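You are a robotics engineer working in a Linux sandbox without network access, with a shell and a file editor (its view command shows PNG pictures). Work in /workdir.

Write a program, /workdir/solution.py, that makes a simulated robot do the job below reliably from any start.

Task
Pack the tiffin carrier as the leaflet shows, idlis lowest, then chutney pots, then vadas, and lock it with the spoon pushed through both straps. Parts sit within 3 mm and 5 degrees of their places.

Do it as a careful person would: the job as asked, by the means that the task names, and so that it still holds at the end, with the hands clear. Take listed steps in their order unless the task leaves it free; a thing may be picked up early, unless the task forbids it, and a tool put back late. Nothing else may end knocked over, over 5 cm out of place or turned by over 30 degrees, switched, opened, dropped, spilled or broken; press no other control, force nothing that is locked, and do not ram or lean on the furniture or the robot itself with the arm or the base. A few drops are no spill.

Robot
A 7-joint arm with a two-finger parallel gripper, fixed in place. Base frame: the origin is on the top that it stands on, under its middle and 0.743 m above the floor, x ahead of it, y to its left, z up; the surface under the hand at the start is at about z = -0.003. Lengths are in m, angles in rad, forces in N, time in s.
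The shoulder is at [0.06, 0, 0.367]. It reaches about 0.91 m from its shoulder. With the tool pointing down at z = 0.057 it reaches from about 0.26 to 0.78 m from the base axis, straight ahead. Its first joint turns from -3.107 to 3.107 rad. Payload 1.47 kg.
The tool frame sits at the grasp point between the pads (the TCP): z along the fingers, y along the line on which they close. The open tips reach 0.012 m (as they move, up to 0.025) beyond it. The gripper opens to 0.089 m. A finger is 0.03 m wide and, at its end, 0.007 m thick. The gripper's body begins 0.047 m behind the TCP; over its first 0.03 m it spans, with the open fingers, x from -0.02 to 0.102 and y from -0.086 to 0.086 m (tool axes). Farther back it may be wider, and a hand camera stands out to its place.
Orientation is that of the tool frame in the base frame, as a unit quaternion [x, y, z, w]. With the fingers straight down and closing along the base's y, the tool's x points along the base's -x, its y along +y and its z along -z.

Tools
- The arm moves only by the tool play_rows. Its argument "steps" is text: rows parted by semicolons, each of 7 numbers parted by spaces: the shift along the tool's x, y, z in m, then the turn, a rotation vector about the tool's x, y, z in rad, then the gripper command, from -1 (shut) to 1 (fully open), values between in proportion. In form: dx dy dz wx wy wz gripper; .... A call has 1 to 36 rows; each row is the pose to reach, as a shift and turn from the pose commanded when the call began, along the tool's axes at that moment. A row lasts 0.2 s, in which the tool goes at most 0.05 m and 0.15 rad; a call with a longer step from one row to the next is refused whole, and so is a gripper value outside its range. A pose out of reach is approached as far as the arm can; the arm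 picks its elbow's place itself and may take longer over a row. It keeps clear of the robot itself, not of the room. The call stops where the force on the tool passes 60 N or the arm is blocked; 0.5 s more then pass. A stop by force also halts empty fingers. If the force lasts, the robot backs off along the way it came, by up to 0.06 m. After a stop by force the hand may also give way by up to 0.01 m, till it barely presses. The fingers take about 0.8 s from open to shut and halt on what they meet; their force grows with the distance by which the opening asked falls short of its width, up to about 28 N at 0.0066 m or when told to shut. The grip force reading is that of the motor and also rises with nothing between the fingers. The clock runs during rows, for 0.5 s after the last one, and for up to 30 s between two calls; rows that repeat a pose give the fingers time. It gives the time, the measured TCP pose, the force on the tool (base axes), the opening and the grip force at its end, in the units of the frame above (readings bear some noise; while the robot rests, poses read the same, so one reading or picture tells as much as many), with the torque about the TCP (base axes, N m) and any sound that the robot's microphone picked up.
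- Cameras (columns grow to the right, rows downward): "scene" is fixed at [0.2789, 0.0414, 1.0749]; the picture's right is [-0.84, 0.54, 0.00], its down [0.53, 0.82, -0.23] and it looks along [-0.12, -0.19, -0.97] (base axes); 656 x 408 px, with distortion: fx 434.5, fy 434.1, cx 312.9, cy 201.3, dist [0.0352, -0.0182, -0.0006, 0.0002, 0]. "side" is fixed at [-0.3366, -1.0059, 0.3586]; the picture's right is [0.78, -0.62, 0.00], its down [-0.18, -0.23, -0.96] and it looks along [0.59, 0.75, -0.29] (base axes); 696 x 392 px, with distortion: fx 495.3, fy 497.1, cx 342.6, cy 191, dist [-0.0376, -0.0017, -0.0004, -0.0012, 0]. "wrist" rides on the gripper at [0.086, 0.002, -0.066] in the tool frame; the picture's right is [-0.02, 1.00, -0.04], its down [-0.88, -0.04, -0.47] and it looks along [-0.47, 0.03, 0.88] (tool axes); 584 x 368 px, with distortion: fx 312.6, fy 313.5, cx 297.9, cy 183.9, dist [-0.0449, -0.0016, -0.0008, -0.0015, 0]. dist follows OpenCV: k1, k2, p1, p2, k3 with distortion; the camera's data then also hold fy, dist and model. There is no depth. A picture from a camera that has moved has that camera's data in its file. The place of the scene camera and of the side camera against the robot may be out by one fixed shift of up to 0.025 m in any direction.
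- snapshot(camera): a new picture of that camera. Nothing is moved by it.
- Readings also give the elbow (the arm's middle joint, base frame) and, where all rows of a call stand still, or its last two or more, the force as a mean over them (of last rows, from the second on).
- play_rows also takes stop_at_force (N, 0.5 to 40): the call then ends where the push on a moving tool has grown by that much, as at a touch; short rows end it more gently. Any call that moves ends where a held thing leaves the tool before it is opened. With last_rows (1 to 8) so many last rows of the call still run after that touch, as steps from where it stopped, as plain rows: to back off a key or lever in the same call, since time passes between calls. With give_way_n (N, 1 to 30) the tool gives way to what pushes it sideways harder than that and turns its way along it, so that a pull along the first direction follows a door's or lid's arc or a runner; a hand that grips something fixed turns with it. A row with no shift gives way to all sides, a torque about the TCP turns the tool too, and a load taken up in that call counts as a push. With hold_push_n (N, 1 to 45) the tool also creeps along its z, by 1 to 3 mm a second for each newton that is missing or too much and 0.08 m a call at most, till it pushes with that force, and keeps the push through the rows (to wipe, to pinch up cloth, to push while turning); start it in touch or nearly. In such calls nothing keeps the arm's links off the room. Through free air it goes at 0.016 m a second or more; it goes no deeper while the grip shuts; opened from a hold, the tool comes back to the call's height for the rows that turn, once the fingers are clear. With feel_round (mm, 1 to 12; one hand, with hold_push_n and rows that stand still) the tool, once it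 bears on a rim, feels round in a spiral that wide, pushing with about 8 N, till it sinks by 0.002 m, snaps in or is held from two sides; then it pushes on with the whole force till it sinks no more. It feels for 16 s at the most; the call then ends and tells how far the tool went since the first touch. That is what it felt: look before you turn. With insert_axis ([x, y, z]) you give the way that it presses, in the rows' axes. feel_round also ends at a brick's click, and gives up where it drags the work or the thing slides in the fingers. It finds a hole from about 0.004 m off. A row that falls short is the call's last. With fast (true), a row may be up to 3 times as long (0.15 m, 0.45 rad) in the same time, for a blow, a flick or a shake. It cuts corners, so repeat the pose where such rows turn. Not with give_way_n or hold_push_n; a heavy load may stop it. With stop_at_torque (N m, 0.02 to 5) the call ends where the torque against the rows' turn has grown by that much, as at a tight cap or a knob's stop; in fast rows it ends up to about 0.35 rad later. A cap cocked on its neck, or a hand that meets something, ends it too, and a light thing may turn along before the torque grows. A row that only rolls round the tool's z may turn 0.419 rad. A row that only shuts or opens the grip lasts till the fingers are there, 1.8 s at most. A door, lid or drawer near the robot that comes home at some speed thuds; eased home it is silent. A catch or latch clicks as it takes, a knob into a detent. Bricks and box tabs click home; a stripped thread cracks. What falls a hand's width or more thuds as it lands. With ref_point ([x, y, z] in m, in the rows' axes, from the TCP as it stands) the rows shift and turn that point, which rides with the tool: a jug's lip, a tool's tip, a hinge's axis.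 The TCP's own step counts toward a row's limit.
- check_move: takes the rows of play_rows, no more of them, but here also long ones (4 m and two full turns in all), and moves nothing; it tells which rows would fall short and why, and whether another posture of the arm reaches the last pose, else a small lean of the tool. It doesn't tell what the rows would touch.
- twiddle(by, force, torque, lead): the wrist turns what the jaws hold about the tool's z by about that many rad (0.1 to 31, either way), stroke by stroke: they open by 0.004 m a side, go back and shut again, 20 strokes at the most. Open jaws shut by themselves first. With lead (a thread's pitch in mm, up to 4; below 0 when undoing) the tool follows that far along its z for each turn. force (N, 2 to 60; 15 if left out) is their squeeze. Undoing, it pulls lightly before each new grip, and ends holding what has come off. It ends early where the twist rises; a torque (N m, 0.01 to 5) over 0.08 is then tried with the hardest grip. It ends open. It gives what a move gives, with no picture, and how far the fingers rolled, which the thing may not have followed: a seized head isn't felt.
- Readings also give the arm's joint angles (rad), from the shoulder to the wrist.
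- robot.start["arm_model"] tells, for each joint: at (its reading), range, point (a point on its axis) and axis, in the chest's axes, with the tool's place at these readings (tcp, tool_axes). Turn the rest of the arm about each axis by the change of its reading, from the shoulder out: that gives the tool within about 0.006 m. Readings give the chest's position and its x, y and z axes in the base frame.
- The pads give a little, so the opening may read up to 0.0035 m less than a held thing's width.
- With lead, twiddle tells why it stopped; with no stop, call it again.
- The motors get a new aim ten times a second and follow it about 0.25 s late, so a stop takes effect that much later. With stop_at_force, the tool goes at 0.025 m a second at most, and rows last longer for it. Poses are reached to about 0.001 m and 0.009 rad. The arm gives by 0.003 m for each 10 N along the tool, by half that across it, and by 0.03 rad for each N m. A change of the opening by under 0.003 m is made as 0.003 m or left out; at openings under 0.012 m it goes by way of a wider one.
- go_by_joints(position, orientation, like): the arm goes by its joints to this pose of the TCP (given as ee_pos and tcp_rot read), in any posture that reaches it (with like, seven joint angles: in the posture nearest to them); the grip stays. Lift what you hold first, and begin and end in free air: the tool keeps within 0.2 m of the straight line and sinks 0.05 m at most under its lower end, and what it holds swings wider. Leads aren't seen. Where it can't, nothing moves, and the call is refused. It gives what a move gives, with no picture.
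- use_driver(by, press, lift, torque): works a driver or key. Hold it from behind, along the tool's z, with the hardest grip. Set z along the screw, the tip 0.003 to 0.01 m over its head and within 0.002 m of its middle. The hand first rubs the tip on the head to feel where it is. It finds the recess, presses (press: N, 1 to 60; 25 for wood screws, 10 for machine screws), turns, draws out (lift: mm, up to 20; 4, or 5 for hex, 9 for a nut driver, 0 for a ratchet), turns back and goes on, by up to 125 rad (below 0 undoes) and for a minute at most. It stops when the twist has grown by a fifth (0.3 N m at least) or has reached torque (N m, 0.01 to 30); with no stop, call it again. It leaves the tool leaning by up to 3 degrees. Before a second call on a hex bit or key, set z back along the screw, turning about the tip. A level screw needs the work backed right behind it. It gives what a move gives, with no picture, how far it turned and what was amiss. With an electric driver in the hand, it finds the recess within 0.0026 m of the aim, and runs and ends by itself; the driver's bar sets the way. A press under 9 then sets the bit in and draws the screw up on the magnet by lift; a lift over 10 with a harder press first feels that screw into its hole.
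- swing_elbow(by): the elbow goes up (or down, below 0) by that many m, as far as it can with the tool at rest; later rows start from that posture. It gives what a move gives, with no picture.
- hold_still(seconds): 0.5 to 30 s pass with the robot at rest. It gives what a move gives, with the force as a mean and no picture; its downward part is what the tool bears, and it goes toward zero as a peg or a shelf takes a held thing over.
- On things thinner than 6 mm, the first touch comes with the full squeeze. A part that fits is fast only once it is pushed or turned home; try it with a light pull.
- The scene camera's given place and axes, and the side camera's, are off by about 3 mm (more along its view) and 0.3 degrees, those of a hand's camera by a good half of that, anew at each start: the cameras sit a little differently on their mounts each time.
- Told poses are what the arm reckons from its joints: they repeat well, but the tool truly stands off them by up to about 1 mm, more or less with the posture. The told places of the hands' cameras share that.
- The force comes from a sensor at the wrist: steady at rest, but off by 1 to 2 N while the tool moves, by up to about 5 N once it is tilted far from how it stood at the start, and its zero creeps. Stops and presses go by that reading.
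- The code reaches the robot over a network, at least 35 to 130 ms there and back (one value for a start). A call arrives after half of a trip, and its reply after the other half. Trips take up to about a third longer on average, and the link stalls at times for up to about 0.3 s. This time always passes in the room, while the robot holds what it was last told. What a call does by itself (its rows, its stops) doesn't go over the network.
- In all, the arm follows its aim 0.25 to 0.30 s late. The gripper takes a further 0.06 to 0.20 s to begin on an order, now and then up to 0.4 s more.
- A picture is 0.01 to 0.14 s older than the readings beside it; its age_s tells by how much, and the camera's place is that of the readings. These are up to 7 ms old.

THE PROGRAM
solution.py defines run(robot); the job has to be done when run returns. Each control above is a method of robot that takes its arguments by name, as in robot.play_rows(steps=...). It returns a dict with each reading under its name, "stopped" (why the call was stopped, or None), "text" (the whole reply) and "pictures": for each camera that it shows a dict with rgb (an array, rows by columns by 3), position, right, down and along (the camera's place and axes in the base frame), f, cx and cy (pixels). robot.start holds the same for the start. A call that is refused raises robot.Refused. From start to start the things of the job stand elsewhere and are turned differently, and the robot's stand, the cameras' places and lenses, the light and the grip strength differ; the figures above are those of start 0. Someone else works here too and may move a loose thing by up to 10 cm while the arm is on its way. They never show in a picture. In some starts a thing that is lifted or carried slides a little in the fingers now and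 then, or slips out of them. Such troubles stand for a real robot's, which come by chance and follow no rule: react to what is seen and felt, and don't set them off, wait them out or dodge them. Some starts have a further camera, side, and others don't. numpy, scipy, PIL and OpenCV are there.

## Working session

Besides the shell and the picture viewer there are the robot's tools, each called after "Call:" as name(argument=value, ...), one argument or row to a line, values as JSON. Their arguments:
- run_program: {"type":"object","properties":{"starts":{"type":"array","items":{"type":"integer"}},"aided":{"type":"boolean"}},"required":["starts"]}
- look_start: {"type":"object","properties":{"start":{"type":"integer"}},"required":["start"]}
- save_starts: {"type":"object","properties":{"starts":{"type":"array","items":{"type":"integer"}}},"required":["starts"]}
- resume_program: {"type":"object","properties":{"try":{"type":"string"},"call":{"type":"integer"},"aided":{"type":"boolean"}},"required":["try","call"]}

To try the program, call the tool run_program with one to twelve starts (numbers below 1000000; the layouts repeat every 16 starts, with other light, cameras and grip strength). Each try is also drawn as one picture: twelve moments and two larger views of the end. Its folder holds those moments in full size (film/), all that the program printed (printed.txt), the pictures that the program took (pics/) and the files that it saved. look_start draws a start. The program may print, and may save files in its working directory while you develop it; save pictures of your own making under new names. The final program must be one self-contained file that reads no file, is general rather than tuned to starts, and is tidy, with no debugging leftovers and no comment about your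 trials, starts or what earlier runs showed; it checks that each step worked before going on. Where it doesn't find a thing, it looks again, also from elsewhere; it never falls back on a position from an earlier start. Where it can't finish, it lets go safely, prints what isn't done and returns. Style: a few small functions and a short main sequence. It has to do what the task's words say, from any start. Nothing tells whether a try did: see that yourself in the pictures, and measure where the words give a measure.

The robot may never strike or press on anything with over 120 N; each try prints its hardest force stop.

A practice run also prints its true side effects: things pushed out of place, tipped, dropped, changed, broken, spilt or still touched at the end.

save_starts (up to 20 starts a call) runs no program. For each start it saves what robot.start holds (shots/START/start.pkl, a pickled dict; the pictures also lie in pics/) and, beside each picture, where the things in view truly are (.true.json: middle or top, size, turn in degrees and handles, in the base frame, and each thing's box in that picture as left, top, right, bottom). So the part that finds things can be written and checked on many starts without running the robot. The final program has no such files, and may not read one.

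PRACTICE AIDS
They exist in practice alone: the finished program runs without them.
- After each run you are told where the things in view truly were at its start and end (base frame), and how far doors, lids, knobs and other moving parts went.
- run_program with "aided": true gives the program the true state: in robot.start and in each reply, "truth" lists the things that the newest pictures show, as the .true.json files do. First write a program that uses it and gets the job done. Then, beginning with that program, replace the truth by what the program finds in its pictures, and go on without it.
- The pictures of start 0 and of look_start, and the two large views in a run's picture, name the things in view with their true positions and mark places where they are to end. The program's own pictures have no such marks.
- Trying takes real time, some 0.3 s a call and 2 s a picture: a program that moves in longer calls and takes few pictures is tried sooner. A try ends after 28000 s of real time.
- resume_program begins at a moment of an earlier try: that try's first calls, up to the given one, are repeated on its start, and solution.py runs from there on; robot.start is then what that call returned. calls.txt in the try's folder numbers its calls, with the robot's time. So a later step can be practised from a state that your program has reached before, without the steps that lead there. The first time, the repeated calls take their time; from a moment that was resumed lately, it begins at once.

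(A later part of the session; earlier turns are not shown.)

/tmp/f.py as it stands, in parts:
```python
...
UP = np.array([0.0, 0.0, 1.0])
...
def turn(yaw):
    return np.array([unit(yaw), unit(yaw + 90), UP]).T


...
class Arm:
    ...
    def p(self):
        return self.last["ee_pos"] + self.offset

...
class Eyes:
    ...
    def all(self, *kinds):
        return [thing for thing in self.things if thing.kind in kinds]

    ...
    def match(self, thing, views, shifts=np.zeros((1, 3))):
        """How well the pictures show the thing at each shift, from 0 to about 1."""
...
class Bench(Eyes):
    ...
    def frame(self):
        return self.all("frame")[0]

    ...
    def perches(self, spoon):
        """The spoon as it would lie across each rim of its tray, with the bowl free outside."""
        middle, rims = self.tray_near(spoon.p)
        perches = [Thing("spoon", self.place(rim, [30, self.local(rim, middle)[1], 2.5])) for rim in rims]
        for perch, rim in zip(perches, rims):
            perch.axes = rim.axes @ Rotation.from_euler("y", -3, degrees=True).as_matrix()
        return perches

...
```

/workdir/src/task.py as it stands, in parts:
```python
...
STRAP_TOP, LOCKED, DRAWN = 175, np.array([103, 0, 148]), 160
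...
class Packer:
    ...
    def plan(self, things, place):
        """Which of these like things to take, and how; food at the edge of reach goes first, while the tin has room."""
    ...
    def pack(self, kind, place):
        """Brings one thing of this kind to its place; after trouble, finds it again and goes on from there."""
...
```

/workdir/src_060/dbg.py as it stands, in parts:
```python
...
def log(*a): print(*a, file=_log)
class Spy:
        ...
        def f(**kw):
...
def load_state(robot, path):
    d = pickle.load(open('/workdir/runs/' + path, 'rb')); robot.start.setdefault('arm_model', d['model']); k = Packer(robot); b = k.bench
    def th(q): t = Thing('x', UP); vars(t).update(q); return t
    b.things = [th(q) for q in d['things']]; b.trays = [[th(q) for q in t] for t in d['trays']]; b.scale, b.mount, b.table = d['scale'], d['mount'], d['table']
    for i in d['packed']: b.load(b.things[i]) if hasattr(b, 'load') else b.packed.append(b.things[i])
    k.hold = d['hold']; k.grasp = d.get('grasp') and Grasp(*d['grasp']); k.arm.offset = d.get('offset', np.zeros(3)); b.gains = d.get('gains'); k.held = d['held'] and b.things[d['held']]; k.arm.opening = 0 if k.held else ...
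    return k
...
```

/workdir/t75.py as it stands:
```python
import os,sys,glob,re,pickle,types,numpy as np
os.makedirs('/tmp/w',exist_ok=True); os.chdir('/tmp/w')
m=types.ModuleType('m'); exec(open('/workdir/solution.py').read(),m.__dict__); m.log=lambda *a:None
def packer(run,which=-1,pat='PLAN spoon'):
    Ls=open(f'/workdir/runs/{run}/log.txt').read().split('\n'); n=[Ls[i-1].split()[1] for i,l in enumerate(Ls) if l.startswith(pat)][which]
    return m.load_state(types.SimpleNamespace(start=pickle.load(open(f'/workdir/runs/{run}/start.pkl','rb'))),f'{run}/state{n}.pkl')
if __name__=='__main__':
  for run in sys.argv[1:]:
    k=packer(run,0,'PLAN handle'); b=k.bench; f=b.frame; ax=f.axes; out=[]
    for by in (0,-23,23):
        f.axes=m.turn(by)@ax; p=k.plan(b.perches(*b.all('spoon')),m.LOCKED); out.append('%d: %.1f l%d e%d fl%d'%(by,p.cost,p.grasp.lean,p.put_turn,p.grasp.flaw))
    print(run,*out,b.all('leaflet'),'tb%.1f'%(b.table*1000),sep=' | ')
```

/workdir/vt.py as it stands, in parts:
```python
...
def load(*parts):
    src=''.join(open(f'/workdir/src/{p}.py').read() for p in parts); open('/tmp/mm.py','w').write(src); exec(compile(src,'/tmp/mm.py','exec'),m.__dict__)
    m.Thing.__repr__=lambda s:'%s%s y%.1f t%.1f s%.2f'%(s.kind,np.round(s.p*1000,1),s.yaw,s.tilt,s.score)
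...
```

```bash
cd /workdir && rm -rf runs/060_start197 2>/dev/null; ./rs 060; ./fin 060; ./sp 060; grep -h CAPTIVE runs/060*/log.txt | tr '\n' ' '; grep -n -E "^(PLAN spoon|TROUBLE|sides|SLID|find_again \[s|STATE 1[0-9]{3})" runs/060_start195/log.txt | cut -c1-150 | head -30
```

```text
150: ~ t1.4/1.0 i1.1/1.9 i0.5/0.8 > i0.9/0.9 i0.6/0.5 i1.9/0.9 > i1.9/1.5 > i0.1/0.5 t1.2/1.5 p1.0/1.8 p0.6/1.1 p0.5/1.4 t1.5/1.0 > t0.7/1.0 v1.2/1.4 > v0.3/0.4 v0.5/0.4 v0.5/1.1 l1.5/1.4 h0.8/1.0 s1.6
151: t1.0/1.0 i1.8/1.9 > i1.0/1.3 i0.5/1.1 i0.8/1.1 i0.8/1.5 t1.0/1.1 p1.0/0.9 p0.3/1.3 p0.3/1.1 t0.9/1.0 v0.7/0.5 v0.4/0.3 > v1.2/0.3 > v0.4/0.8 > v0.3/0.8 l1.3/1.4 h0.9/1.0 s1.9
152: t0.3/1.0 i0.6/0.6 i0.2/0.9 i3.3/2.9 > i2.2/1.4 > i0.2/0.6 i1.0/0.9 t1.0/1.0 p0.1/0.6 p1.2/0.3 p0.9/0.6 ~ t0.7/1.0 v0.3/1.0 v0.4/0.5 v0.7/1.5 l1.5/1.4 h0.3/0.6 s1.8
154: t1.0/0.8 i1.3/0.9 i0.9/0.7 i1.0/0.7 i2.0/1.8 > i0.5/1.1 t1.6/1.4 > t1.2/1.4 p1.8/2.0 > p1.3/1.3 > p1.5/0.8 > p1.1/1.2 p0.9/1.6 p0.3/1.1 > p0.2/1.1 > p0.2/1.1 t2.6/3.2 > t1.9/2.0 > t0.8/1.0 > > v1.0/0.9 v1.8/1.7 > v0.7/1.0 v0.6/0.7 l1.5/1.5 h0.5/1.0 s1.9
155: t0.3/0.0 i0.6/0.9 i1.1/1.1 i0.3/0.1 i0.7/0.1 t0.1/0.3 p0.3/0.7 p0.5/0.8 p0.5/0.3 t0.3/1.1 v0.7/0.7 v0.6/0.9 v1.2/1.0 > v1.2/1.2 l2.3/2.3 > l1.2/1.0 h0.5/0.1 s2.0
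164: t1.2/1.0 i0.8/0.6 i1.0/2.2 i0.6/0.6 i0.6/0.6 t2.1/1.5 > t0.5/0.5 p1.6/1.3 > p0.2/0.5 p0.5/0.9 p0.7/0.9 t1.4/1.0 > t0.4/1.0 v0.3/1.0 v0.6/0.5 v0.3/0.8 l0.6/1.1 h0.7/0.3 ~ s2.4 > s1.5
177: t0.7/0.2 i1.6/1.4 > i0.5/0.8 i0.9/1.1 i0.5/1.8 > ~ i1.6/2.0 > i1.2/1.6 t1.5/1.5 > t0.3/1.1 p0.6/0.6 ~ p1.9/2.4 > p0.6/0.9 p0.3/1.1 t0.6/0.2 v0.6/0.6 v1.0/1.6 > v0.7/1.1 ~ l1.8/1.4 > l0.2/0.1 h0.7/0.3 s2.3 > s1.6
181: ~ t2.0/2.3 > t2.0/2.3 > t0.8/1.0 i1.5/1.8 > i1.6/1.7 > i1.2/1.4 i0.8/1.6 i2.3/2.1 > i1.6/2.7 > i0.9/1.5 i4.4/3.6 > i0.5/1.7 > i0.5/1.7 > i0.6/1.7 > i0.6/1.7 > i0.7/1.7 ~ t2.1/2.2 > t1.2/1.0 p0.7/1.1 p1.0/2.1 ~ p2.4/3.4 > p1.0/2.1 ~ t0.5/0.8 v1.1/1.6 v1.3/1.5 > v0.7/1.1 v0.4/1.1 l1.1/2.1 h0.9/1.1 s5.6 > s5.3 > s1.9
192: t0.1/0.3 i0.4/0.7 i0.3/1.2 i0.8/1.9 i0.7/1.5 t1.2/1.4 p0.2/0.6 p1.6/1.4 > p0.9/0.7 p0.6/1.7 ~ t1.1/1.0 v0.8/0.6 v0.5/1.5 v0.8/1.1 l1.6/1.1 > l0.4/1.1 h0.9/1.5 s4.8 > s2.3 > s2.1
195: t0.5/0.3 ! i5.8/7.0 > i2.5/3.4 > i1.8/2.7 > i0.8/1.4 i1.3/0.8 i1.5/1.9 > i1.7/1.9 > i0.5/1.5 i1.1/0.8 t1.1/1.5 p1.6/2.4 > p0.9/1.6 p0.7/1.6 p0.2/0.5 t0.5/0.7 v0.2/0.3 v0.9/1.3 v0.5/0.5 l1.0/2.0 h2.2/2.2 ~ ! ! ~ ! ! ~ ! ~ ! ! ! !
211: ~ t1.5/2.3 > t1.5/2.3 > t0.7/1.4 i1.7/2.5 > i0.3/1.3 i1.3/2.1 i0.6/1.5 i2.4/3.7 > i1.7/2.5 > i0.9/1.9 t0.9/1.5 ~ p1.3/2.7 > p0.5/1.3 p0.1/1.4 p1.4/1.5 > p0.5/0.5 ~ t0.4/1.2 v1.7/1.8 > v0.6/1.1 v1.0/0.8 v2.3/1.8 > v1.3/0.9 > v0.4/0.5 l1.2/2.0 h0.5/1.0 s3.7 > s1.6
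150: t1.4 i0.8 i1.5 i1.3 i0.8 t1.5 p1.8 p1.1 p1.4 t1.4 v1.3 v1.2 v1.5 l1.4 h1.0
151: t1.4 i2.1 i1.3 i1.3 i2.0 t1.1 p0.6 p1.1 p0.8 t2.2 v0.8 v1.0 v1.9 l1.6 h1.2
152: t1.0 i1.1 i0.1 i0.1 i1.0 t1.0 p1.0 p0.8 p0.2 t1.4 v1.2 v0.3 v0.9 l1.3 h0.6
154: t2.2 i1.5 i2.3 i1.0 i0.7 t1.4 p1.9 p1.4 p0.7 t1.4 v1.0 v0.9 v1.1 l1.4 h1.1
155: t0.0 i0.9 i1.1 i0.1 i0.1 t1.0 p0.7 p0.8 p0.3 t1.1 v0.8 v0.9 v1.2 l1.0 h0.6
164: t1.4 i0.6 i1.6 i0.6 i0.6 t0.5 p0.5 p0.9 p0.9 t1.0 v1.0 v0.5 v0.8 l1.1 h0.2
177: t1.2 i0.5 i1.0 i1.5 i1.5 t1.0 p0.6 p0.9 p1.1 t1.4 v1.9 v3.0 v2.4 l0.1 h0.3
181: t2.2 i0.9 i2.5 i2.0 i1.5 t1.1 p1.7 p2.0 p1.9 t1.4 v2.2 v1.8 v1.1 l2.3 h1.5
192: t1.6 i1.1 i1.0 i2.0 i2.1 t1.5 p0.6 p0.7 p1.7 t1.0 v0.7 v1.5 v1.2 l1.1 h1.2
195: t1.0 i1.0 i1.9 i1.6 i1.0 t1.1 p0.3 p1.2 p0.9 t1.6 v0.9 v2.4 v1.2 l2.2 h2.3
211: t1.4 i1.8 i1.6 i1.6 i2.0 t1.1 p0.8 p0.7 p0.3 t0.7 v1.1 v0.9 v0.4 l1.0 h0.3
150: P0.4 d-0.9 [0.6 0.]
151: P40.4 P2.3 d0.4 [0.7 0.9]
152: P1.9 d0.9 148y-3 112y-1 108z+1 96y-2 X20(-0.3) X20(-0.2) 16y-7 12y-6z+1 8y-2 4y+1 [-1. -0.2]
154: P23.2 P0.1 d1.0 [0.8 -0.7]
155: P15.2 P0.3 d0.1 28z+2 [-0.9 0.9]
164: P27.3 P0.2 ~ d11.0 d0.1 100z+1 36z+3 32z+2 [-1.9 -0.5] [0.2 0.]
177: P59.5 P6.3 d-0.8 [-1.7 -0.] [0. 0.6]
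181: P22.6 d1.3 148y-8 X144(-0.4) 144y-2 12y+2 X8(-0.8) 4y+3z+1 X0(0.1) X4(-0.1) 8y-3z-1 4y-7z-2 0y-5 [-3.3 -4.3] [-3.3 -3.8] [-0.3 -1.2]
192: P26.7 P0.1 d7.8 d0.5 [0.4 -4.5] [-0.6 1.6] [-0. -1.4]
195: P157.5 P117.0 ~ d-1.4 X156(-0.1) X160(-1.2) X164(-1.7) X168(-1.3) 172y-3z+69 X168(-1.9) X172(-1.3) X176(-1.9) X180(-2.3) ! P117.0 d2.8 X156(0.0) X160(-0.8) X164(-0.5) X168(-0.7) X172(-0.6) X176(-1.3) ! P117.0 ~ d0.6 X156(0.4) X160(-1.6) X164(-2.2) X168(-1.3) X172(-0.9) X176(-1.1) ! P117.0 d3.8 X156(0.2) X160(-0.4) X164(-1.0) X168(-0.5) X172(-0.7) X176(-1.9) ! P117.0 ~ d0.7 X156(0.6) X160(-1.8) X164(0.4) X168(-0.4) X172(-0.4) X176(-1.1) ! P116.8 ~ d-2.8 X156(-0.0) X160(0.5) X164(-0.5) X164(-0.5) X168(0.2) X172(-0.8) X176(-1.0) ! P116.8 d1.4 X156(-0.2) X160(-0.2) X164(-3.8) X168(-1.0) X172(-0.6) X176(-1.5) ! P116.9 d2.2 X156(0.0) X160(0.4) X164(-2.1) X168(-0.6) X172(-0.3) X176(-1.1) ! P116.9 d2.0 X156(0.6) X160(-1.3) X164(-0.8) X168(-0.7) X172(-1.3) X176(-1.8) !
211: P42.8 P3.4 d0.3 144y+2 16z+2 [0.5 3.4] [-0.5 0.3]
CAPTIVE True [-0.1  0.   2.6] CAPTIVE True [-0.1 -0.1  3.6] CAPTIVE True [0.9 0.8 0.7] CAPTIVE True [-0.1  0.   3.5] CAPTIVE True [-0.7 -0.2  2.2] CAPTIVE True [-0.1  0.1  2.3] CAPTIVE True [0.8 0.1 2.8] CAPTIVE True [ 0.3 -0.2  3.5] CAPTIVE True [-0.6  0.8  3.8] CAPTIVE True [ 0.  -0.1  2.6] 58:sides {np.int64(0): 22.2, np.int64(-23): 24.3, np.int64(23): 17.9, np.int64(180): 468.2, np.int64(157): 443.7, np.int64(203): 462.4}
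260:TROUBLE the idli is not where it was put
1322:STATE 1006
1386:STATE 1051
1454:STATE 1103
1616:sides {np.int64(0): 391.7, np.int64(-23): 330.0, np.int64(23): 115.4}
1635:STATE 1248
1636:PLAN spoon[ 123.8 -310.3   -1. ] y-87.7 t0.0 s0.44 c157.5 [  0.0013   0.       0.0103 -15.       0.0367] [0.    0.014 0.    0.   ]
1674:STATE 1278
1675:PLAN spoon[ 251.5 -423.1   -2.4] y-95.0 t3.0 s0.31 c117.0 [-0.0019  0.      0.0105 22.      0.0367] [180.      0.014 180.      0.   ]
1721:SLID spoon[414.2  42.3 225.7] y22.5 t3.1 s0.38 [ 0.  0. -4.] no truth
1790:TROUBLE the spoon does not go through the straps
1817:find_again [spoon[ 251.4 -422.6   -1. ] y-95.7 t3.1 s0.60, spoon[ 251.4 -422.6   -1. ] y-95.7 t3.0 s0.60, spoon[ 251.4 -422.6   -1.1] y-95.7 t3.0
1818:STATE 1393
1819:PLAN spoon[ 251.4 -422.6   -1.1] y-95.7 t3.0 s0.38 c117.0 [-0.0019  0.      0.0105 22.      0.0367] [180.      0.014 180.      0.   ]
1912:TROUBLE stopped in row 20: the force on the tool passed its limit at 63 N (the readings are from after the stop); the commanded pose is now the m
1939:find_again [spoon[ 244.9 -418.7   -7.1] y-95.2 t1.5 s0.54, spoon[ 245.  -418.8   -7.1] y-95.2 t1.4 s0.55, spoon[ 244.9 -418.8   -7.1] y-95.2 t1.5
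1940:STATE 1490
1941:PLAN spoon[ 244.9 -418.8   -7.1] y-95.2 t1.5 s0.39 c117.0 [-0.0019  0.      0.0105 22.      0.0367] [180.      0.014 180.      0.   ]
1986:SLID spoon[414.   41.5 226.6] y23.7 t1.6 s0.42 [ 0.  0. -3.] no truth
2037:TROUBLE stopped in row 26: the force on the tool passed its limit at 61 N (the readings are from after the stop); the commanded pose is now the m
2064:find_again [spoon[ 244.3 -418.8   -6.1] y-95.1 t1.3 s0.57, spoon[ 244.3 -418.8   -6.1] y-95.1 t1.3 s0.57, spoon[ 244.3 -418.8   -6.1] y-95.2 t1.3
2065:STATE 1589
2066:PLAN spoon[ 244.3 -418.8   -5. ] y-95.1 t1.3 s0.42 c117.0 [-0.0019  0.      0.0105 22.      0.0367] [180.      0.014 180.      0.   ]
2156:TROUBLE stopped in row 13: the force on the tool passed its limit at 63 N (the readings are from after the stop); the commanded pose is now the m
2183:find_again [spoon[ 243.6 -417.1   -7. ] y-95.5 t1.5 s0.54, spoon[ 243.5 -417.1   -6.8] y-95.5 t1.6 s0.55, spoon[ 243.5 -417.2   -6.8] y-95.5 t1.6
2184:STATE 1683
2185:PLAN spoon[ 243.5 -417.2   -6.8] y-95.5 t1.6 s0.32 c117.0 [-0.0019  0.      0.0105 22.      0.0367] [180.      0.014 180.      0.   ]
2215:SLID spoon[415.1  42.2 227.2] y23.3 t1.6 s0.43 [ 0.  0. -3.] no truth
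2281:TROUBLE stopped in row 14: the force on the tool passed its limit at 61 N (the readings are from after the stop); the commanded pose is now the m
```

```bash
cd /workdir && sed -n 1745,1792p runs/060_start195/log.txt | grep -v "hold " | sed -E "s/; the commanded pose is now the measured one//; s/ t[0-9]+ / /; s/stopped in row ([0-9]+).*as much as was asked.*/TOUCH\1/; s/ +/ /g; s/ q \[[^]]*\]//" | cut -c1-190; grep -E "^stock (leaf|frame)|^scale|^find_carrier" runs/060_start195/log.txt | cut -c1-150; ls runs/060_start195/film; python3 -c "
from PIL import Image
im=Image.open('runs/060_start195/film.png'); w,h=im.size; im.crop((0,int(h*.6),w,h)).save('/tmp/a.png')"
```

```text
 #1336 play 26 stop_at=1.3 [569.4 107.3 214.1] y-156.8 l19.5 r-0.2 F [0.2, -0.6, -0.1] M [0.06, 0.1, 0.03] g35.6/22.0 TOUCH5
PUSH 156 [-0.1 -0.1 0. ] [ 0.01 0.02 -0.01] STOP
 #1338 play 12 [573.1 109.3 194.2] y-156.9 l19.9 r0.1 F [-3.7, -0.3, 6.7] M [0.0, -0.04, 0.01] g35.6/21.7 
 #1339 play 7 [571.6 109.2 189.4] y-156.7 l19.1 r-0.3 F [-2.9, -0.2, 4.7] M [0.07, 0.01, 0.05] g35.6/21.6 
 #1340 play 4 stop_at=1.3 [571. 108.5 189. ] y-156.7 l19.1 r-0.1 F [-0.6, -0.4, 0.1] M [0.03, 0.11, 0.02] g35.6/22.2 TOUCH3
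PUSH 160 [-1.2 0.7 0.7] [0.19 0.05 0.07] STOP
 #1342 play 4 [576.9 111.4 191. ] y-156.8 l19.3 r-0.0 F [-0.9, -0.9, 1.0] M [0.09, 0.08, 0.04] g35.6/21.5 
 #1343 play 3 [576.7 110. 191.4] y-156.4 l19.3 r0.0 F [-0.6, -0.4, 1.1] M [0.01, 0.13, 0.02] g35.6/22.0 
 #1344 play 4 stop_at=1.3 [574.3 109.6 191.5] y-156.4 l19.2 r0.0 F [-1.1, -1.1, 0.9] M [0.05, 0.08, 0.01] g35.6/21.8 TOUCH4
PUSH 164 [-1.7 -0.2 1.1] [-0.02 0.16 -0.03] STOP
 #1346 play 4 [580.4 110.9 193.2] y-156.4 l19.3 r0.0 F [-6.7, -2.6, 5.9] M [0.07, 0.06, 0.01] g35.6/21.7 
 #1347 play 5 [580.2 113.3 192.2] y-157.4 l19.6 r-0.1 F [-10.5, -2.2, 9.5] M [0.08, 0.01, 0.03] g35.6/21.9 
 #1348 play 4 stop_at=1.3 [580.2 113.6 192.7] y-157.4 l19.5 r-0.1 F [-0.9, -0.4, 1.4] M [0.07, 0.1, 0.03] g35.6/21.6 TOUCH2
PUSH 168 [-1.3 0.7 1.7] [0.17 0.06 0.06] STOP
 #1350 play 3 [580.6 113.5 192.6] y-157.3 l19.2 r-0.3 F [-16.3, -1.5, 11.0] M [0.13, 0.13, 0.09] g35.6/21.8 
 #1351 play 7 [580.6 113.6 191.8] y-156.9 l20.4 r-0.2 F [-24.8, -1.8, 13.2] M [0.06, 0.15, 0.05] g35.6/22.3 
 #1352 play 2 stop_at=1.3 [580.7 113.6 191.8] y-156.9 l20.4 r-0.2 F [-23.1, -0.8, 12.5] M [0.07, 0.16, 0.06] g35.6/22.1 
PUSH 172 [-21.8 8.7 12.6] [1.19 2.27 0.47] 
 #1354 play 6 stop_at=1.3 [580.6 113.5 192.6] y-156.8 l20.6 r-0.1 F [-1.5, -0.5, 1.9] M [-0.01, 0.02, -0.02] g35.6/21.9 TOUCH3
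PUSH 168 [-1.9 0.1 1.9] [-0.09 0.16 -0.08] STOP
 #1356 play 3 [581.2 113.1 193. ] y-156.6 l20.1 r-0.4 F [-12.3, -1.3, 6.1] M [0.0, 0.11, -0.02] g35.6/22.0 
 #1357 play 9 [582.7 114.3 194.8] y-156.9 l19.4 r-0.0 F [-16.4, 0.5, 7.0] M [0.1, 0.21, 0.08] g35.6/22.1 
 #1358 play 4 stop_at=1.3 [582.7 114.3 195.3] y-157.1 l19.5 r-0.0 F [-0.9, -0.3, 1.1] M [0.0, 0.07, -0.01] g35.6/21.9 TOUCH1
PUSH 172 [-1.3 0.7 1.3] [0.05 0.11 0. ] STOP
 #1360 play 4 [583.6 114.1 195.7] y-157.0 l19.0 r-0.3 F [-19.0, -2.6, 10.6] M [0.06, 0.17, 0.01] g35.6/21.8 
 #1361 play 9 [583.9 114. 195.5] y-155.8 l20.4 r-0.2 F [-29.5, -2.6, 13.2] M [0.05, 0.21, -0.02] g35.6/21.9 
 #1362 play 2 stop_at=1.3 [584.4 113.9 196.8] y-155.8 l20.8 r-0.1 F [-1.8, -0.4, 2.5] M [0.03, -0.03, -0.01] g35.6/21.5 TOUCH2
PUSH 176 [-1.9 0.9 2.9] [ 0.04 0.07 -0. ] STOP
 #1364 play 5 [585. 114. 196.9] y-156.0 l20.1 r-0.3 F [-24.6, -4.1, 14.8] M [-0.04, 0.03, -0.11] g35.6/21.9 
 #1365 play 14 [585.6 115.5 196.6] y-158.4 l20.5 r-0.1 F [-38.5, -5.0, 20.3] M [-0.19, 0.21, -0.22] g35.6/21.4 
 #1366 play 4 stop_at=1.3 [585.8 115.7 197.5] y-158.5 l21.0 r-0.0 F [-1.9, -0.3, 3.4] M [-0.01, 0.01, -0.03] g35.6/21.9 TOUCH2
PUSH 180 [-2.3 0.8 3.4] [ 0.04 0.06 -0.02] STOP
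 #1368 play 6 [586.5 116. 197.4] y-158.9 l20.0 r-0.2 F [-30.0, -4.7, 16.3] M [-0.08, 0.12, -0.23] g35.6/21.5 
 #1369 play 5 [578.5 107.5 196.3] y-158.2 l22.4 r0.2 F [-1.0, -0.1, 1.7] M [-0.01, 0.09, 0.0] g35.6/21.7 
 #1370 play 17 [568.7 105. 278. ] y-158.3 l21.2 r-0.2 F [0.4, -0.1, -0.3] M [0.01, 0.07, 0.01] g35.6/21.7 
TROUBLE the spoon does not go through the straps
 #1371 play 3 [568. 105.7 329. ] y-158.3 l21.3 r-0.0 F [0.3, -0.5, -0.2] M [0.06, 0.07, 0.03] g35.6/21.7 
 #1372 go_b [ 252.3 -416.6 329.9] y85.3 l22.2 r0.1 F [0.6, -0.2, -0.1] M [0.03, 0.09, -0.03] g35.6/22.7 
stock frame[251.2   9.4  -5. ] y3.4 t0.0 s0.42 ERR [-0.8 -0.6 -0. ] tilt0 dyaw0.4
stock leaflet[471.1  19.4  -5. ] y-6.0 t0.0 s0.78 no truth
scale 1.0786635186855267 [1.08] table -0.005021826688090211 mount [-0.0509 -0.1247  0.5453 -0.1029  1.8084  3.9841] [[np.float64(0.54), np.float64(0.5
find_carrier frame[302.4 -11.4  -5. ] y2.1 t0.0 s0.34 ERR [-0.6 -0.4 -0. ] tilt0 dyaw0.1
00_0s.png
01_83s.png
02_174s.png
03_276s.png
04_525s.png
05_802s.png
06_1098s.png
07_1353s.png
08_1847s.png
09_2299s.png
10_2975s.png
11_3290s.png
```

View /tmp/a.png

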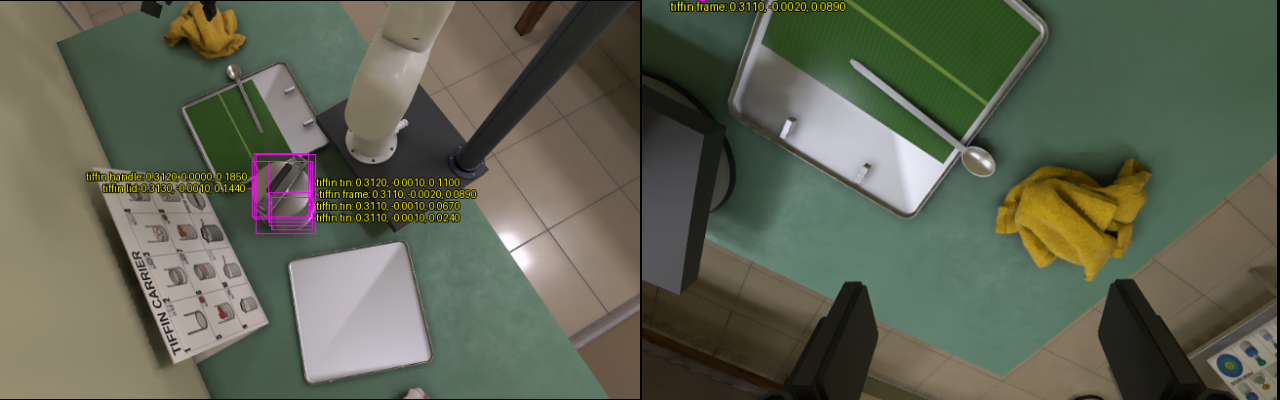

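```bash
cd /workdir && for d in runs/05[146]_* runs/060_*; do s=$(grep ^sides $d/log.txt | tail -1 | sed 's/np.int64//g'); echo "$(basename $d) $s"; done | awk '{v=$4+0; if(v>5)print}'; cat > t80.py <<'E'
from t75 import *
for run in sys.argv[1:]:
    k=packer(run,0,'PLAN handle'); b=k.bench; f=b.frame; ax=f.axes; out=[]
    for by in (0,-23,23,28,35,-45,45,-68,68,90,-90):
        f.axes=m.turn(by)@ax; p=k.plan(b.perches(*b.all('spoon')),m.LOCKED); out.append('%d: %.1f l%d'%(by,p.cost,p.grasp.lean))
    print(run,f.p,*out,sep=' | ')
E
python3 t80.py 060_start195 060_start181 060_start211 056_start165; grep -E "^STATE|^PLAN handle" runs/060_start195/log.txt | grep -B1 handle | cut -c1-170
```

```text
051_start131 sides {(0): 29.3, (-23): 24.6, (23): 17.9}
051_start133 sides {(0): 78.7, (-23): 45.3, (23): 44.9}
054_start147 sides {(0): 42.6, (-23): 45.4, (23): 20.6}
054_start149 sides {(0): 121.9, (-23): 64.1, (23): 25.1}
054_start163 sides {(0): 27.2, (-23): 47.7, (23): 32.6}
056_start153 sides {(0): 8.4, (-23): 16.9, (23): 15.2}
056_start165 sides {(0): 50.9, (-23): 47.3, (23): 20.1}
056_start179 sides {(0): 70.3, (-23): 60.4, (23): 49.6}
060_start177 sides {(0): 6.3, (-23): 50.7, (23): 17.7}
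060_start181 sides {(0): 66.4, (-23): 53.5, (23): 48.9}
060_start195 sides {(0): 391.7, (-23): 330.0, (23): 115.4}
060_start211 sides {(0): 42.7, (-23): 46.9, (23): 21.0}
060_start195 | [ 0.3133 -0.     -0.005 ] | 0: 391.7 l33 | -23: 315.0 l22 | 23: 100.4 l-15 | 28: 129.4 l-15 | 35: 17.5 l33 | -45: 108.4 l-15 | 45: 0.1 l0 | -68: 0.1 l0 | 68: 0.1 l0 | 90: 0.1 l0 | -90: 0.1 l0
060_start181 | [ 0.2457  0.0164 -0.0039] | 0: 51.6 l-15 | -23: 8.8 l-15 | 23: 9.7 l-15 | 28: 2.3 l12 | 35: 2.8 l12 | -45: 0.1 l0 | 45: 0.0 l0 | -68: 0.4 l0 | 68: 0.3 l0 | 90: 1.7 l-15 | -90: 1.8 l-15
060_start211 | [ 0.2519  0.0108 -0.0052] | 0: 22.2 l-15 | -23: 9.3 l-15 | 23: 2.9 l12 | 28: 2.4 l0 | 35: 0.1 l0 | -45: 0.1 l0 | 45: 0.1 l0 | -68: 0.2 l0 | 68: 0.3 l0 | 90: 1.7 l-15 | -90: 1.7 l-15
056_start165 | [ 0.2428  0.0128 -0.0034] | 0: 22.7 l-15 | -23: 18.6 l-15 | 23: 4.3 l12 | 28: 3.2 l12 | 35: 0.0 l0 | -45: 0.0 l0 | 45: 0.1 l0 | -68: 0.3 l0 | 68: 0.4 l0 | 90: 1.8 l-15 | -90: 1.7 l-15
STATE 1103
PLAN handle[  -0.2 -290.5   -5. ] y75.7 t0.0 s0.48 c1.5 [  0.0036   0.       0.0313 -15.       0.0151] [  0.      0.014 180.      0.   ]
```

```bash
cd /workdir && cat > src/exp.py <<'E'
def run(robot):
    global SWIVELS
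    k = load_state(robot, '060_start195/state1103.pkl'); b = k.bench
    b.carrier.p, b.carrier.axes = b.frame.p, b.frame.axes
    SWIVELS = np.array([0, 60])
    k.pack('handle', 152 * UP); k.pack('spoon', LOCKED)
E
./mk task.py exp.py dbg.py
```

```text
(no output)
```

Call:
resume_program(
  try="060_start195",
  call=1103,
  aided=true,
)

```text
start 195: the program ran to its end; ended at 1984 s after 327 calls; force stops 0; side effects: none; picture: runs/061_start195/film.png
truly, at the start (base frame, m): tiffin frame middle [0.252, 0.01, 0.089], turned -177.0 degrees; tiffin tin middle [0.202, 0.277, 0.023], turned -176.0 degrees; tiffin tin middle [0.343, 0.218, 0.023], turned -96.0 degrees; tiffin tin middle [0.399, 0.353, 0.023], turned 114.0 degrees; tiffin lid middle [0.259, 0.411, 0.014], turned 38.0 degrees; idli middle [0.413, -0.008, 0.005], turned 9.0 degrees; idli middle [0.234, -0.149, 0.01], turned 138.0 degrees; idli middle [0.363, -0.292, 0.01], turned 51.0 degrees; idli middle [0.215, -0.262, 0.01], turned -126.0 degrees; chutney pot middle [0.313, -0.175, 0.015], turned 50.0 degrees; chutney pot middle [0.359, -0.356, 0.015], turned 65.0 degrees; chutney pot middle [0.208, -0.326, 0.015], turned 43.0 degrees; vada middle [0.373, -0.197, 0.01], turned 177.0 degrees; vada middle [0.284, -0.266, 0.01], turned 169.0 degrees; vada middle [0.275, -0.329, 0.01], turned 3.0 degrees; tiffin handle middle [0.0, -0.292, 0.021], turned -104.0 degrees
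truly, at the end (base frame, m): tiffin frame middle [0.312, -0.003, 0.089], turned -120.0 degrees; tiffin tin middle [0.313, -0.002, 0.11], turned 113.0 degrees; tiffin tin middle [0.312, -0.003, 0.067], turned -48.0 degrees; tiffin tin middle [0.312, -0.003, 0.024], turned 113.0 degrees; tiffin lid middle [0.314, -0.001, 0.144], turned 49.0 degrees; idli middle [0.348, 0.006, 0.016], turned -166.0 degrees; idli middle [0.323, -0.037, 0.016], turned -77.0 degrees; idli middle [0.304, 0.032, 0.016], turned -71.0 degrees; idli middle [0.279, -0.013, 0.016], turned -40.0 degrees; chutney pot middle [0.342, -0.019, 0.065], turned 56.0 degrees; chutney pot middle [0.312, 0.031, 0.065], turned -169.0 degrees; chutney pot middle [0.283, -0.02, 0.065], turned 128.0 degrees; vada middle [0.285, -0.018, 0.103], turned -124.0 degrees; vada middle [0.342, -0.019, 0.103], turned 9.0 degrees; vada middle [0.313, 0.031, 0.103], turned 38.0 degrees; tiffin handle middle [0.313, -0.002, 0.185], turned 61.0 degrees
```

```bash
cd /workdir && cat > t81.py <<'E'
import glob,re,sys,numpy as np
for d in sorted(glob.glob(f'runs/{sys.argv[1]}*')):
    last=None; out=[]; k=0; plan=''
    for l in open(d+'/log.txt'):
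        g=re.match(r'   #(\d+)',l)
        if g: k=int(g[1])
        if l.startswith(('PLAN','NUDGE')): plan=l.split('[')[0].replace('PLAN ','').replace('NUDGE ','>').strip()
        g=re.match(r'track frame\[(.*?)\] y(\S+)',l)
        if g:
            p=np.r_[np.array(g[1].split(),float)[:2],float(g[2])]
            if last is not None and (np.linalg.norm((p-last)[:2])>2.5 or abs((p-last)[2])>2.5): out.append('#%d %s %s'%(k,plan,np.round(p-last).astype(int)))
            last=p
    print(d[5:],*out,sep=' | ')
E
python3 t81.py 060; python3 t81.py 056; ./sp 061
```

```text
060_start150
060_start151
060_start152 | #1040 spoon [ 0  1 -3]
060_start154
060_start155
060_start164
060_start177
060_start181 | #1348 handle [ 0  1 24]
060_start192
060_start195 | #198 idli [ 9 11 -2] | #1103 lid [3 0 0] | #1248 handle [ 0 -1 23]
060_start211 | #1181 handle [ 1  1 23]
056_start138
056_start139 | #117 tin [ 4  2 -1]
056_start140
056_start142
056_start143
056_start153
056_start160
056_start161
056_start162
056_start165 | #1383 tin [-4 -1  0] | #1804 handle [ 1  1 22]
056_start176
056_start179 | #1018 handle [ 0 -1 23]
195: P27.2 P0.1 d0.5 8z+3 [0.4 0.]
```

```bash
cd /workdir && W=150 ./lg 060_start195 135 215 | grep -v -E "snap|check_move" | head -70
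```

```text
 #135 play 1 [285.2 -71.9 48.6] y161.8 l-15.1 F [-0.06, -0.57, -0.38] g17.9/0.1 
 #136 hold [285.2 -71.9 48.6] y161.8 l-15.1 F [-0.08, -0.56, 0.05] g17.9/0.1 
 #137 play 4 [285.2 -71.8 79.1] y161.8 l-15.1 F [-0.1, -0.7, -0.1] g17.9/0.1 
 #138 play 7 [285. -72.3 249.4] y161.8 l-15.0 F [0.1, -0.4, -0.2] g17.9/0.0 
 #139 play 1 [284.7 -72. 249.2] y161.8 l-15.0 F [0.19, -0.3, -0.15] g88.9/0.1 
 pose c0.1 270 [0.055 0. 0.26 18. 0.089]
 #140 play 1 [284.6 -72. 249.2] y161.8 l-15.0 F [0.4, -0.2, -0.3] g88.9/0.0 
 #141 play 4 [327. -85.4 329.7] y161.8 l-15.0 F [-0.2, -0.4, 0.1] g88.9/0.0 
 #142 go_b [329.4 -77.2 329.7] y-88.0 l18.0 F [-0.2, -0.7, 0.0] g88.9/0.1 
 #144 play 3 [304.5 -69.5 266.] y-88.1 l18.1 F [0.1, -0.3, 0.0] g88.9/0.1 
 #145 hold [304.4 -69.3 266.2] y-88.1 l18.0 F [0.13, -0.38, 0.02] g88.9/0.0 
track frame[302.3 -11.1 -5.] y2.1 s0.37 by [-0. -0.2 -0.] ERR [-0.7 -0.1 -0.] dyaw0.1 was0.36 +1
track frame[302.2 -11.1 -5.] y2.1 s0.37 by [-0. -0. -0.] ERR [-0.8 -0.1 -0.] dyaw0.1 was0.37 +0
track tin[302. -11.5 -0.7] y-57.9 s0.46 by [0.2 -1.1 0.] ERR [-1. -0.5 0.3] was0.35 +0
RESULT tin seen [-0.2 -0.5 0.] 0.5 TRUE [0. 0. -0.3] 0.3
STATE 146
PLAN idli[361.5 -291.3 -1.] y0.0 s0.85 c3.6 [0.0043 0. 0.004 6. 0.0453] [45. 0.014 220. 0.]
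 #147 play 1 [304.1 -69.2 266.3] y-88.1 l18.0 F [0.04, -0.36, -0.11] g58.8/0.0 
 #148 play 3 [328.9 -76. 329.2] y-88.1 l18.0 F [-0.1, -0.3, -0.4] g58.8/0.0 
 #149 go_b [366. -287.3 329.6] y44.9 l6.1 F [-0.4, -0.6, -0.2] g58.8/0.0 
 #151 play 9 [367.6 -285.8 126.] y45.1 l6.0 F [0.2, -0.6, 0.1] g58.8/0.0 
 #152 hold [366.6 -285.5 125.6] y45.1 l6.0 F [-0.03, -0.45, -0.03] g58.8/0.1 
track idli[362. -291.1 -1.] y0.0 s0.76 by [0.5 0.2 0.] ERR [-1. 0.9 -0.] was0.69 +0
 #154 play 1 [367. -287.2 125.8] y45.1 l6.0 F [-0.2, -0.5, 0.2] g58.8/0.0 
 #155 play 15 @3 [366.6 -285.6 55.8] y45.1 l6.0 F [-0.3, -0.2, 0.0] g58.8/0.1 
 #156 hold [366.5 -285.5 55.8] y45.1 l6.0 F [-0.14, -0.4, -0.04] g58.8/0.0 
track idli[362.3 -291.3 -1.] y0.0 s0.73 by [0.3 -0.1 0.] ERR [-0.7 0.7 -0.] was0.65 +0
 #158 play 1 [367.8 -286.5 55.9] y45.1 l6.0 F [-0.2, -0.3, -0.2] g58.8/0.1 
 #159 play 11 @3 [366.9 -286.4 25.2] y45.1 l6.0 F [0.1, -0.3, 0.0] g58.8/0.0 
 #160 play 1 [366.9 -286.4 25.3] y45.1 l6.0 F [-0.01, -0.46, 0.04] g45.2/0.1 
 #161 hold [366.9 -286.4 25.3] y45.1 l6.0 F [0.02, -0.49, 0.12] g45.2/0.6 
 #162 hold [366.9 -286.4 25.3] y45.1 l6.0 F [0.05, -0.51, 0.14] g45.2/0.9 
 #163 hold [366.9 -286.4 25.3] y45.1 l6.0 F [0.01, -0.52, 0.13] g45.2/0.0 
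 #164 hold [366.9 -286.4 25.3] y45.1 l6.0 F [0.01, -0.51, 0.12] g45.2/0.8 
 #165 play 7 [366.4 -286. 85.1] y45.1 l6.0 F [0.1, -0.8, -0.1] g45.2/0.7 
 #166 hold [366.5 -286.2 85.] y45.1 l6.0 F [0.15, -0.7, -0.29] g45.2/0.7 
 #167 hold [366.5 -286.2 85.] y45.1 l6.0 F [0.16, -0.72, -0.28] g45.2/0.2 
 #168 hold [366.5 -286.2 85.] y45.1 l6.0 F [0.15, -0.73, -0.27] g45.2/0.4 
 #169 hold [366.5 -286.2 85.] y45.1 l6.0 F [0.16, -0.74, -0.25] g45.2/0.2 
 #170 play 10 [366.4 -286.4 330.7] y45.1 l6.1 F [0.3, -0.7, -0.2] g45.2/1.0 
 #171 go_b [339.4 10.7 329.5] y-137.9 l5.8 F [0.0, -0.7, -0.3] g45.2/0.8 
 #173 play 4 [320.6 11.1 249.9] y-138.1 l6.2 F [-0.1, -0.5, -0.5] g45.2/0.7 
 #174 play 1 [321.9 9.7 239.9] y-138.0 l6.1 F [0.0, -0.2, -0.3] g45.2/0.4 
 #175 hold [322. 9.9 240.3] y-138.0 l6.1 F [0.1, -0.42, -0.3] g45.2/0.4 
 #177 hold [322. 9.8 240.3] y-138.0 l6.1 F [0.11, -0.4, -0.3] g45.2/0.5 
 #178 hold [322. 9.8 240.3] y-138.0 l6.1 F [0.11, -0.4, -0.32] g45.2/0.2 
 #179 hold [322. 9.8 240.3] y-138.0 l6.1 F [0.11, -0.39, -0.31] g45.2/0.5 
 #180 hold [322. 9.8 240.3] y-138.0 l6.1 F [0.13, -0.39, -0.3] g45.2/0.4 
track idli[327.1 14.3 214.] y176.9 t0.2 s0.53 by [0.1 -0.1 -0.] ERR [-0.9 0.3 -0.] was0.51 +0
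shows 0.33 ERR [-0.8 -0.1 -0.] dyaw0.1
 #181 play 4 [321.1 10.7 222.1] y-138.0 l6.1 F [0.2, -0.7, -0.3] g45.2/0.5 
 #182 play 34 @2.5 [322.2 10.4 52.5] y-138.0 l6.1 F [0.0, -0.3, -0.1] g45.2/0.2 
 #183 play 14 @1.5 [320.5 9.5 32.9] y-138.0 l6.1 F [-0.1, -0.5, -0.4] g45.2/0.4 
 #184 hold [320.6 9.5 33.] y-138.0 l6.1 F [-0.07, -0.57, -0.28] g45.2/1.0 
LOW 0.4 ERR [-1.4 -0. 0.7]
 #186 play 1 [320.6 9.5 32.9] y-138.0 l6.1 F [-0.04, -0.6, -0.12] g49.9/0.1 
 #187 hold [320.6 9.5 32.9] y-138.0 l6.1 F [-0.05, -0.59, -0.06] g49.9/0.0 
 #188 hold [320.6 9.5 32.9] y-138.0 l6.1 F [-0.06, -0.6, -0.06] g49.9/0.0 
FELL ERR [-1.4 -0. 1.7]
 #190 play 3 [320.8 10.1 62.3] y-138.0 l6.1 F [0.1, -0.5, -0.1] g49.9/0.0 
 #191 play 8 [320.4 10.1 250.3] y-137.9 l5.9 F [0.2, -0.7, -0.2] g49.9/0.1 
 #192 play 1 [320.5 10.1 250.1] y-137.9 l5.9 F [0.04, -0.57, -0.11] g88.9/0.0 
 pose c0.1 270 [0.055 0. 0.26 18. 0.089]
 #193 play 4 [339.7 11.2 329.1] y-137.9 l5.9 F [0.0, -0.7, -0.2] g88.9/0.0 
 #194 go_b [329.5 -76.7 330.] y-87.9 l18.2 F [0.2, -0.6, -0.2] g88.9/0.1 
 #196 play 3 [304.3 -70.1 265.6] y-87.9 l18.2 F [0.2, -0.3, 0.2] g88.9/0.0 
 #197 hold [304.3 -70. 266.] y-88.0 l18.1 F [0.26, -0.46, 0.09] g88.9/0.1 
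track frame[311.4 0.2 -5.] y-0.1 s0.36 by [9.1 11.3 -0.] ERR [-0.6 0.2 -0.] dyaw-0.1 was0.04 +2
track frame[311.4 0.2 -5.] y-0.1 s0.39 by [-0. -0. -0.] ERR [-0.6 0.2 -0.] dyaw-0.1 was0.39 +0
track tin[311.2 2.1 -0.7] y-60.1 s0.48 by [0.1 2.3 0.] ERR [-0.8 0.1 0.3] was0.27 +0
```

```bash
cd /workdir && Q=1 W=220 ./lg 060_start195 181 194 | grep -E "play|go_b"; grep -E "^(RESULT|crease|TROUBLE|find_again)" runs/060_start195/log.txt | head -8 | cut -c1-140; sed -n 186,199p runs/060_start195/calls.txt | cut -c1-200; python3 - <<'E'
import pickle,glob
for f in sorted(glob.glob('/workdir/runs/060_start195/s0[0-3]*.pkl')):
    c=pickle.load(open(f,'rb'))
    if c['call']<200:
        print(c['call'],[(q['centre'][:2],q['yaw']) for q in c['truth'] if 'frame' in q['name']],end='; ')
E
```

```text
 #181 play 4 [321.1 10.7 222.1] y-138.0 l6.1 F [0.2, -0.7, -0.3] g45.2/0.5 q [0.6 -0.8 -0.7 2.9 -0.6 0.9 -0.3] 
 #182 play 34 @2.5 [322.2 10.4 52.5] y-138.0 l6.1 F [0.0, -0.3, -0.1] g45.2/0.2 q [2.8 -0.2 -2.8 3. 0.1 -0.2 -0.9] 
 #183 play 14 @1.5 [320.5 9.5 32.9] y-138.0 l6.1 F [-0.1, -0.5, -0.4] g45.2/0.4 q [2.7 -0.4 -2.6 2.9 0.5 -0.3 -1.2] 
 #186 play 1 [320.6 9.5 32.9] y-138.0 l6.1 F [-0.04, -0.6, -0.12] g49.9/0.1 q [2.7 -0.4 -2.6 2.9 0.5 -0.3 -1.2] 
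 #190 play 3 [320.8 10.1 62.3] y-138.0 l6.1 F [0.1, -0.5, -0.1] g49.9/0.0 q [2.6 -0.2 -2.5 3. 0.5 -0.1 -1.2] 
 #191 play 8 [320.4 10.1 250.3] y-137.9 l5.9 F [0.2, -0.7, -0.2] g49.9/0.1 q [0.7 -1. -0.8 2.9 -0.6 1.1 -0.2] 
 #192 play 1 [320.5 10.1 250.1] y-137.9 l5.9 F [0.04, -0.57, -0.11] g88.9/0.0 q [0.7 -1. -0.8 2.9 -0.6 1.1 -0.2] 
 #193 play 4 [339.7 11.2 329.1] y-137.9 l5.9 F [0.0, -0.7, -0.2] g88.9/0.0 q [0.8 -1. -0.7 2.7 -0.5 1.3 -0.2] 
 #194 go_b [329.5 -76.7 330.] y-87.9 l18.2 F [0.2, -0.6, -0.2] g88.9/0.1 q [-0.5 -0.5 -0. 2.5 0.3 1.3 -2.2] 
RESULT tin seen [-0.2 -0.5  0. ] 0.5 TRUE [ 0.   0.  -0.3] 0.3 tilt0
crease 0.64 idli[325.6  14.    5.8] y176.9 t0.0 s0.53 ERR [-15.4 -17.    0.8] tilt0
TROUBLE the idli is not where it was put
crease 0.97 idli[339.4  31.2   5.8] y0.0 t0.0 s0.00 ERR [-1.6  0.2  0.8] tilt0
find_again [idli[339.4  31.2   5.8] y0.0 t0.0 s0.00]
crease 1.00 idli[339.4  30.9   5.8] y0.0 t0.0 s0.53 ERR [-1.6 -0.1  0.8] tilt0
RESULT idli seen [3.3 4.8 0. ] 5.8 TRUE [ 3.8  5.8 -0.8] 7.0 tilt0
crease 1.00 idli[338.   27.6   5.8] y0.0 t0.0 s0.53 ERR [-1.  -0.4  0.8] tilt0
186 291.9 s play_rows
187 293.0 s hold_still
188 294.1 s hold_still
189 294.1 s snapshot
190 295.3 s play_rows
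191 300.4 s play_rows
192 301.8 s play_rows
193 303.1 s play_rows
194 306.1 s go_by_joints
195 306.2 s check_move
196 307.3 s play_rows
197 308.4 s hold_still
198 308.4 s snapshot
199 309.3 s play_rows
6 [([0.252, 0.01], -177.0)]; 10 [([0.252, 0.01], -177.0)]; 14 [([0.252, 0.01], -177.0)]; 18 [([0.252, 0.01], -177.0)]; 22 [([0.252, 0.01], -177.0)]; 26 [([0.252, 0.01], -177.0)]; 30 [([0.252, 0.01], -177.0)]; 34 [([0.252, 0.01], -177.0)]; 38 [([0.252, 0.01], -177.0)]; 53 [([0.303, -0.011], -178.0)]; 58 [([0.303, -0.011], -178.0)]; 62 [([0.303, -0.011], -178.0)]; 66 [([0.303, -0.011], -178.0)]; 71 [([0.303, -0.011], -178.0)]; 104 [([0.303, -0.011], -178.0)]; 111 [([0.303, -0.011], -178.0)]; 115 [([0.303, -0.011], -178.0)]; 125 [([0.303, -0.011], -178.0)]; 146 [([0.303, -0.011], -178.0)]; 153 [([0.303, -0.011], -178.0)]; 157 [([0.303, -0.011], -178.0)]; 176 [([0.303, -0.011], -178.0)]; 185 [([0.303, -0.011], -178.0)]; 189 [([0.303, -0.011], -178.0)]; 198 [([0.312, 0.0], 180.0)]; 
```

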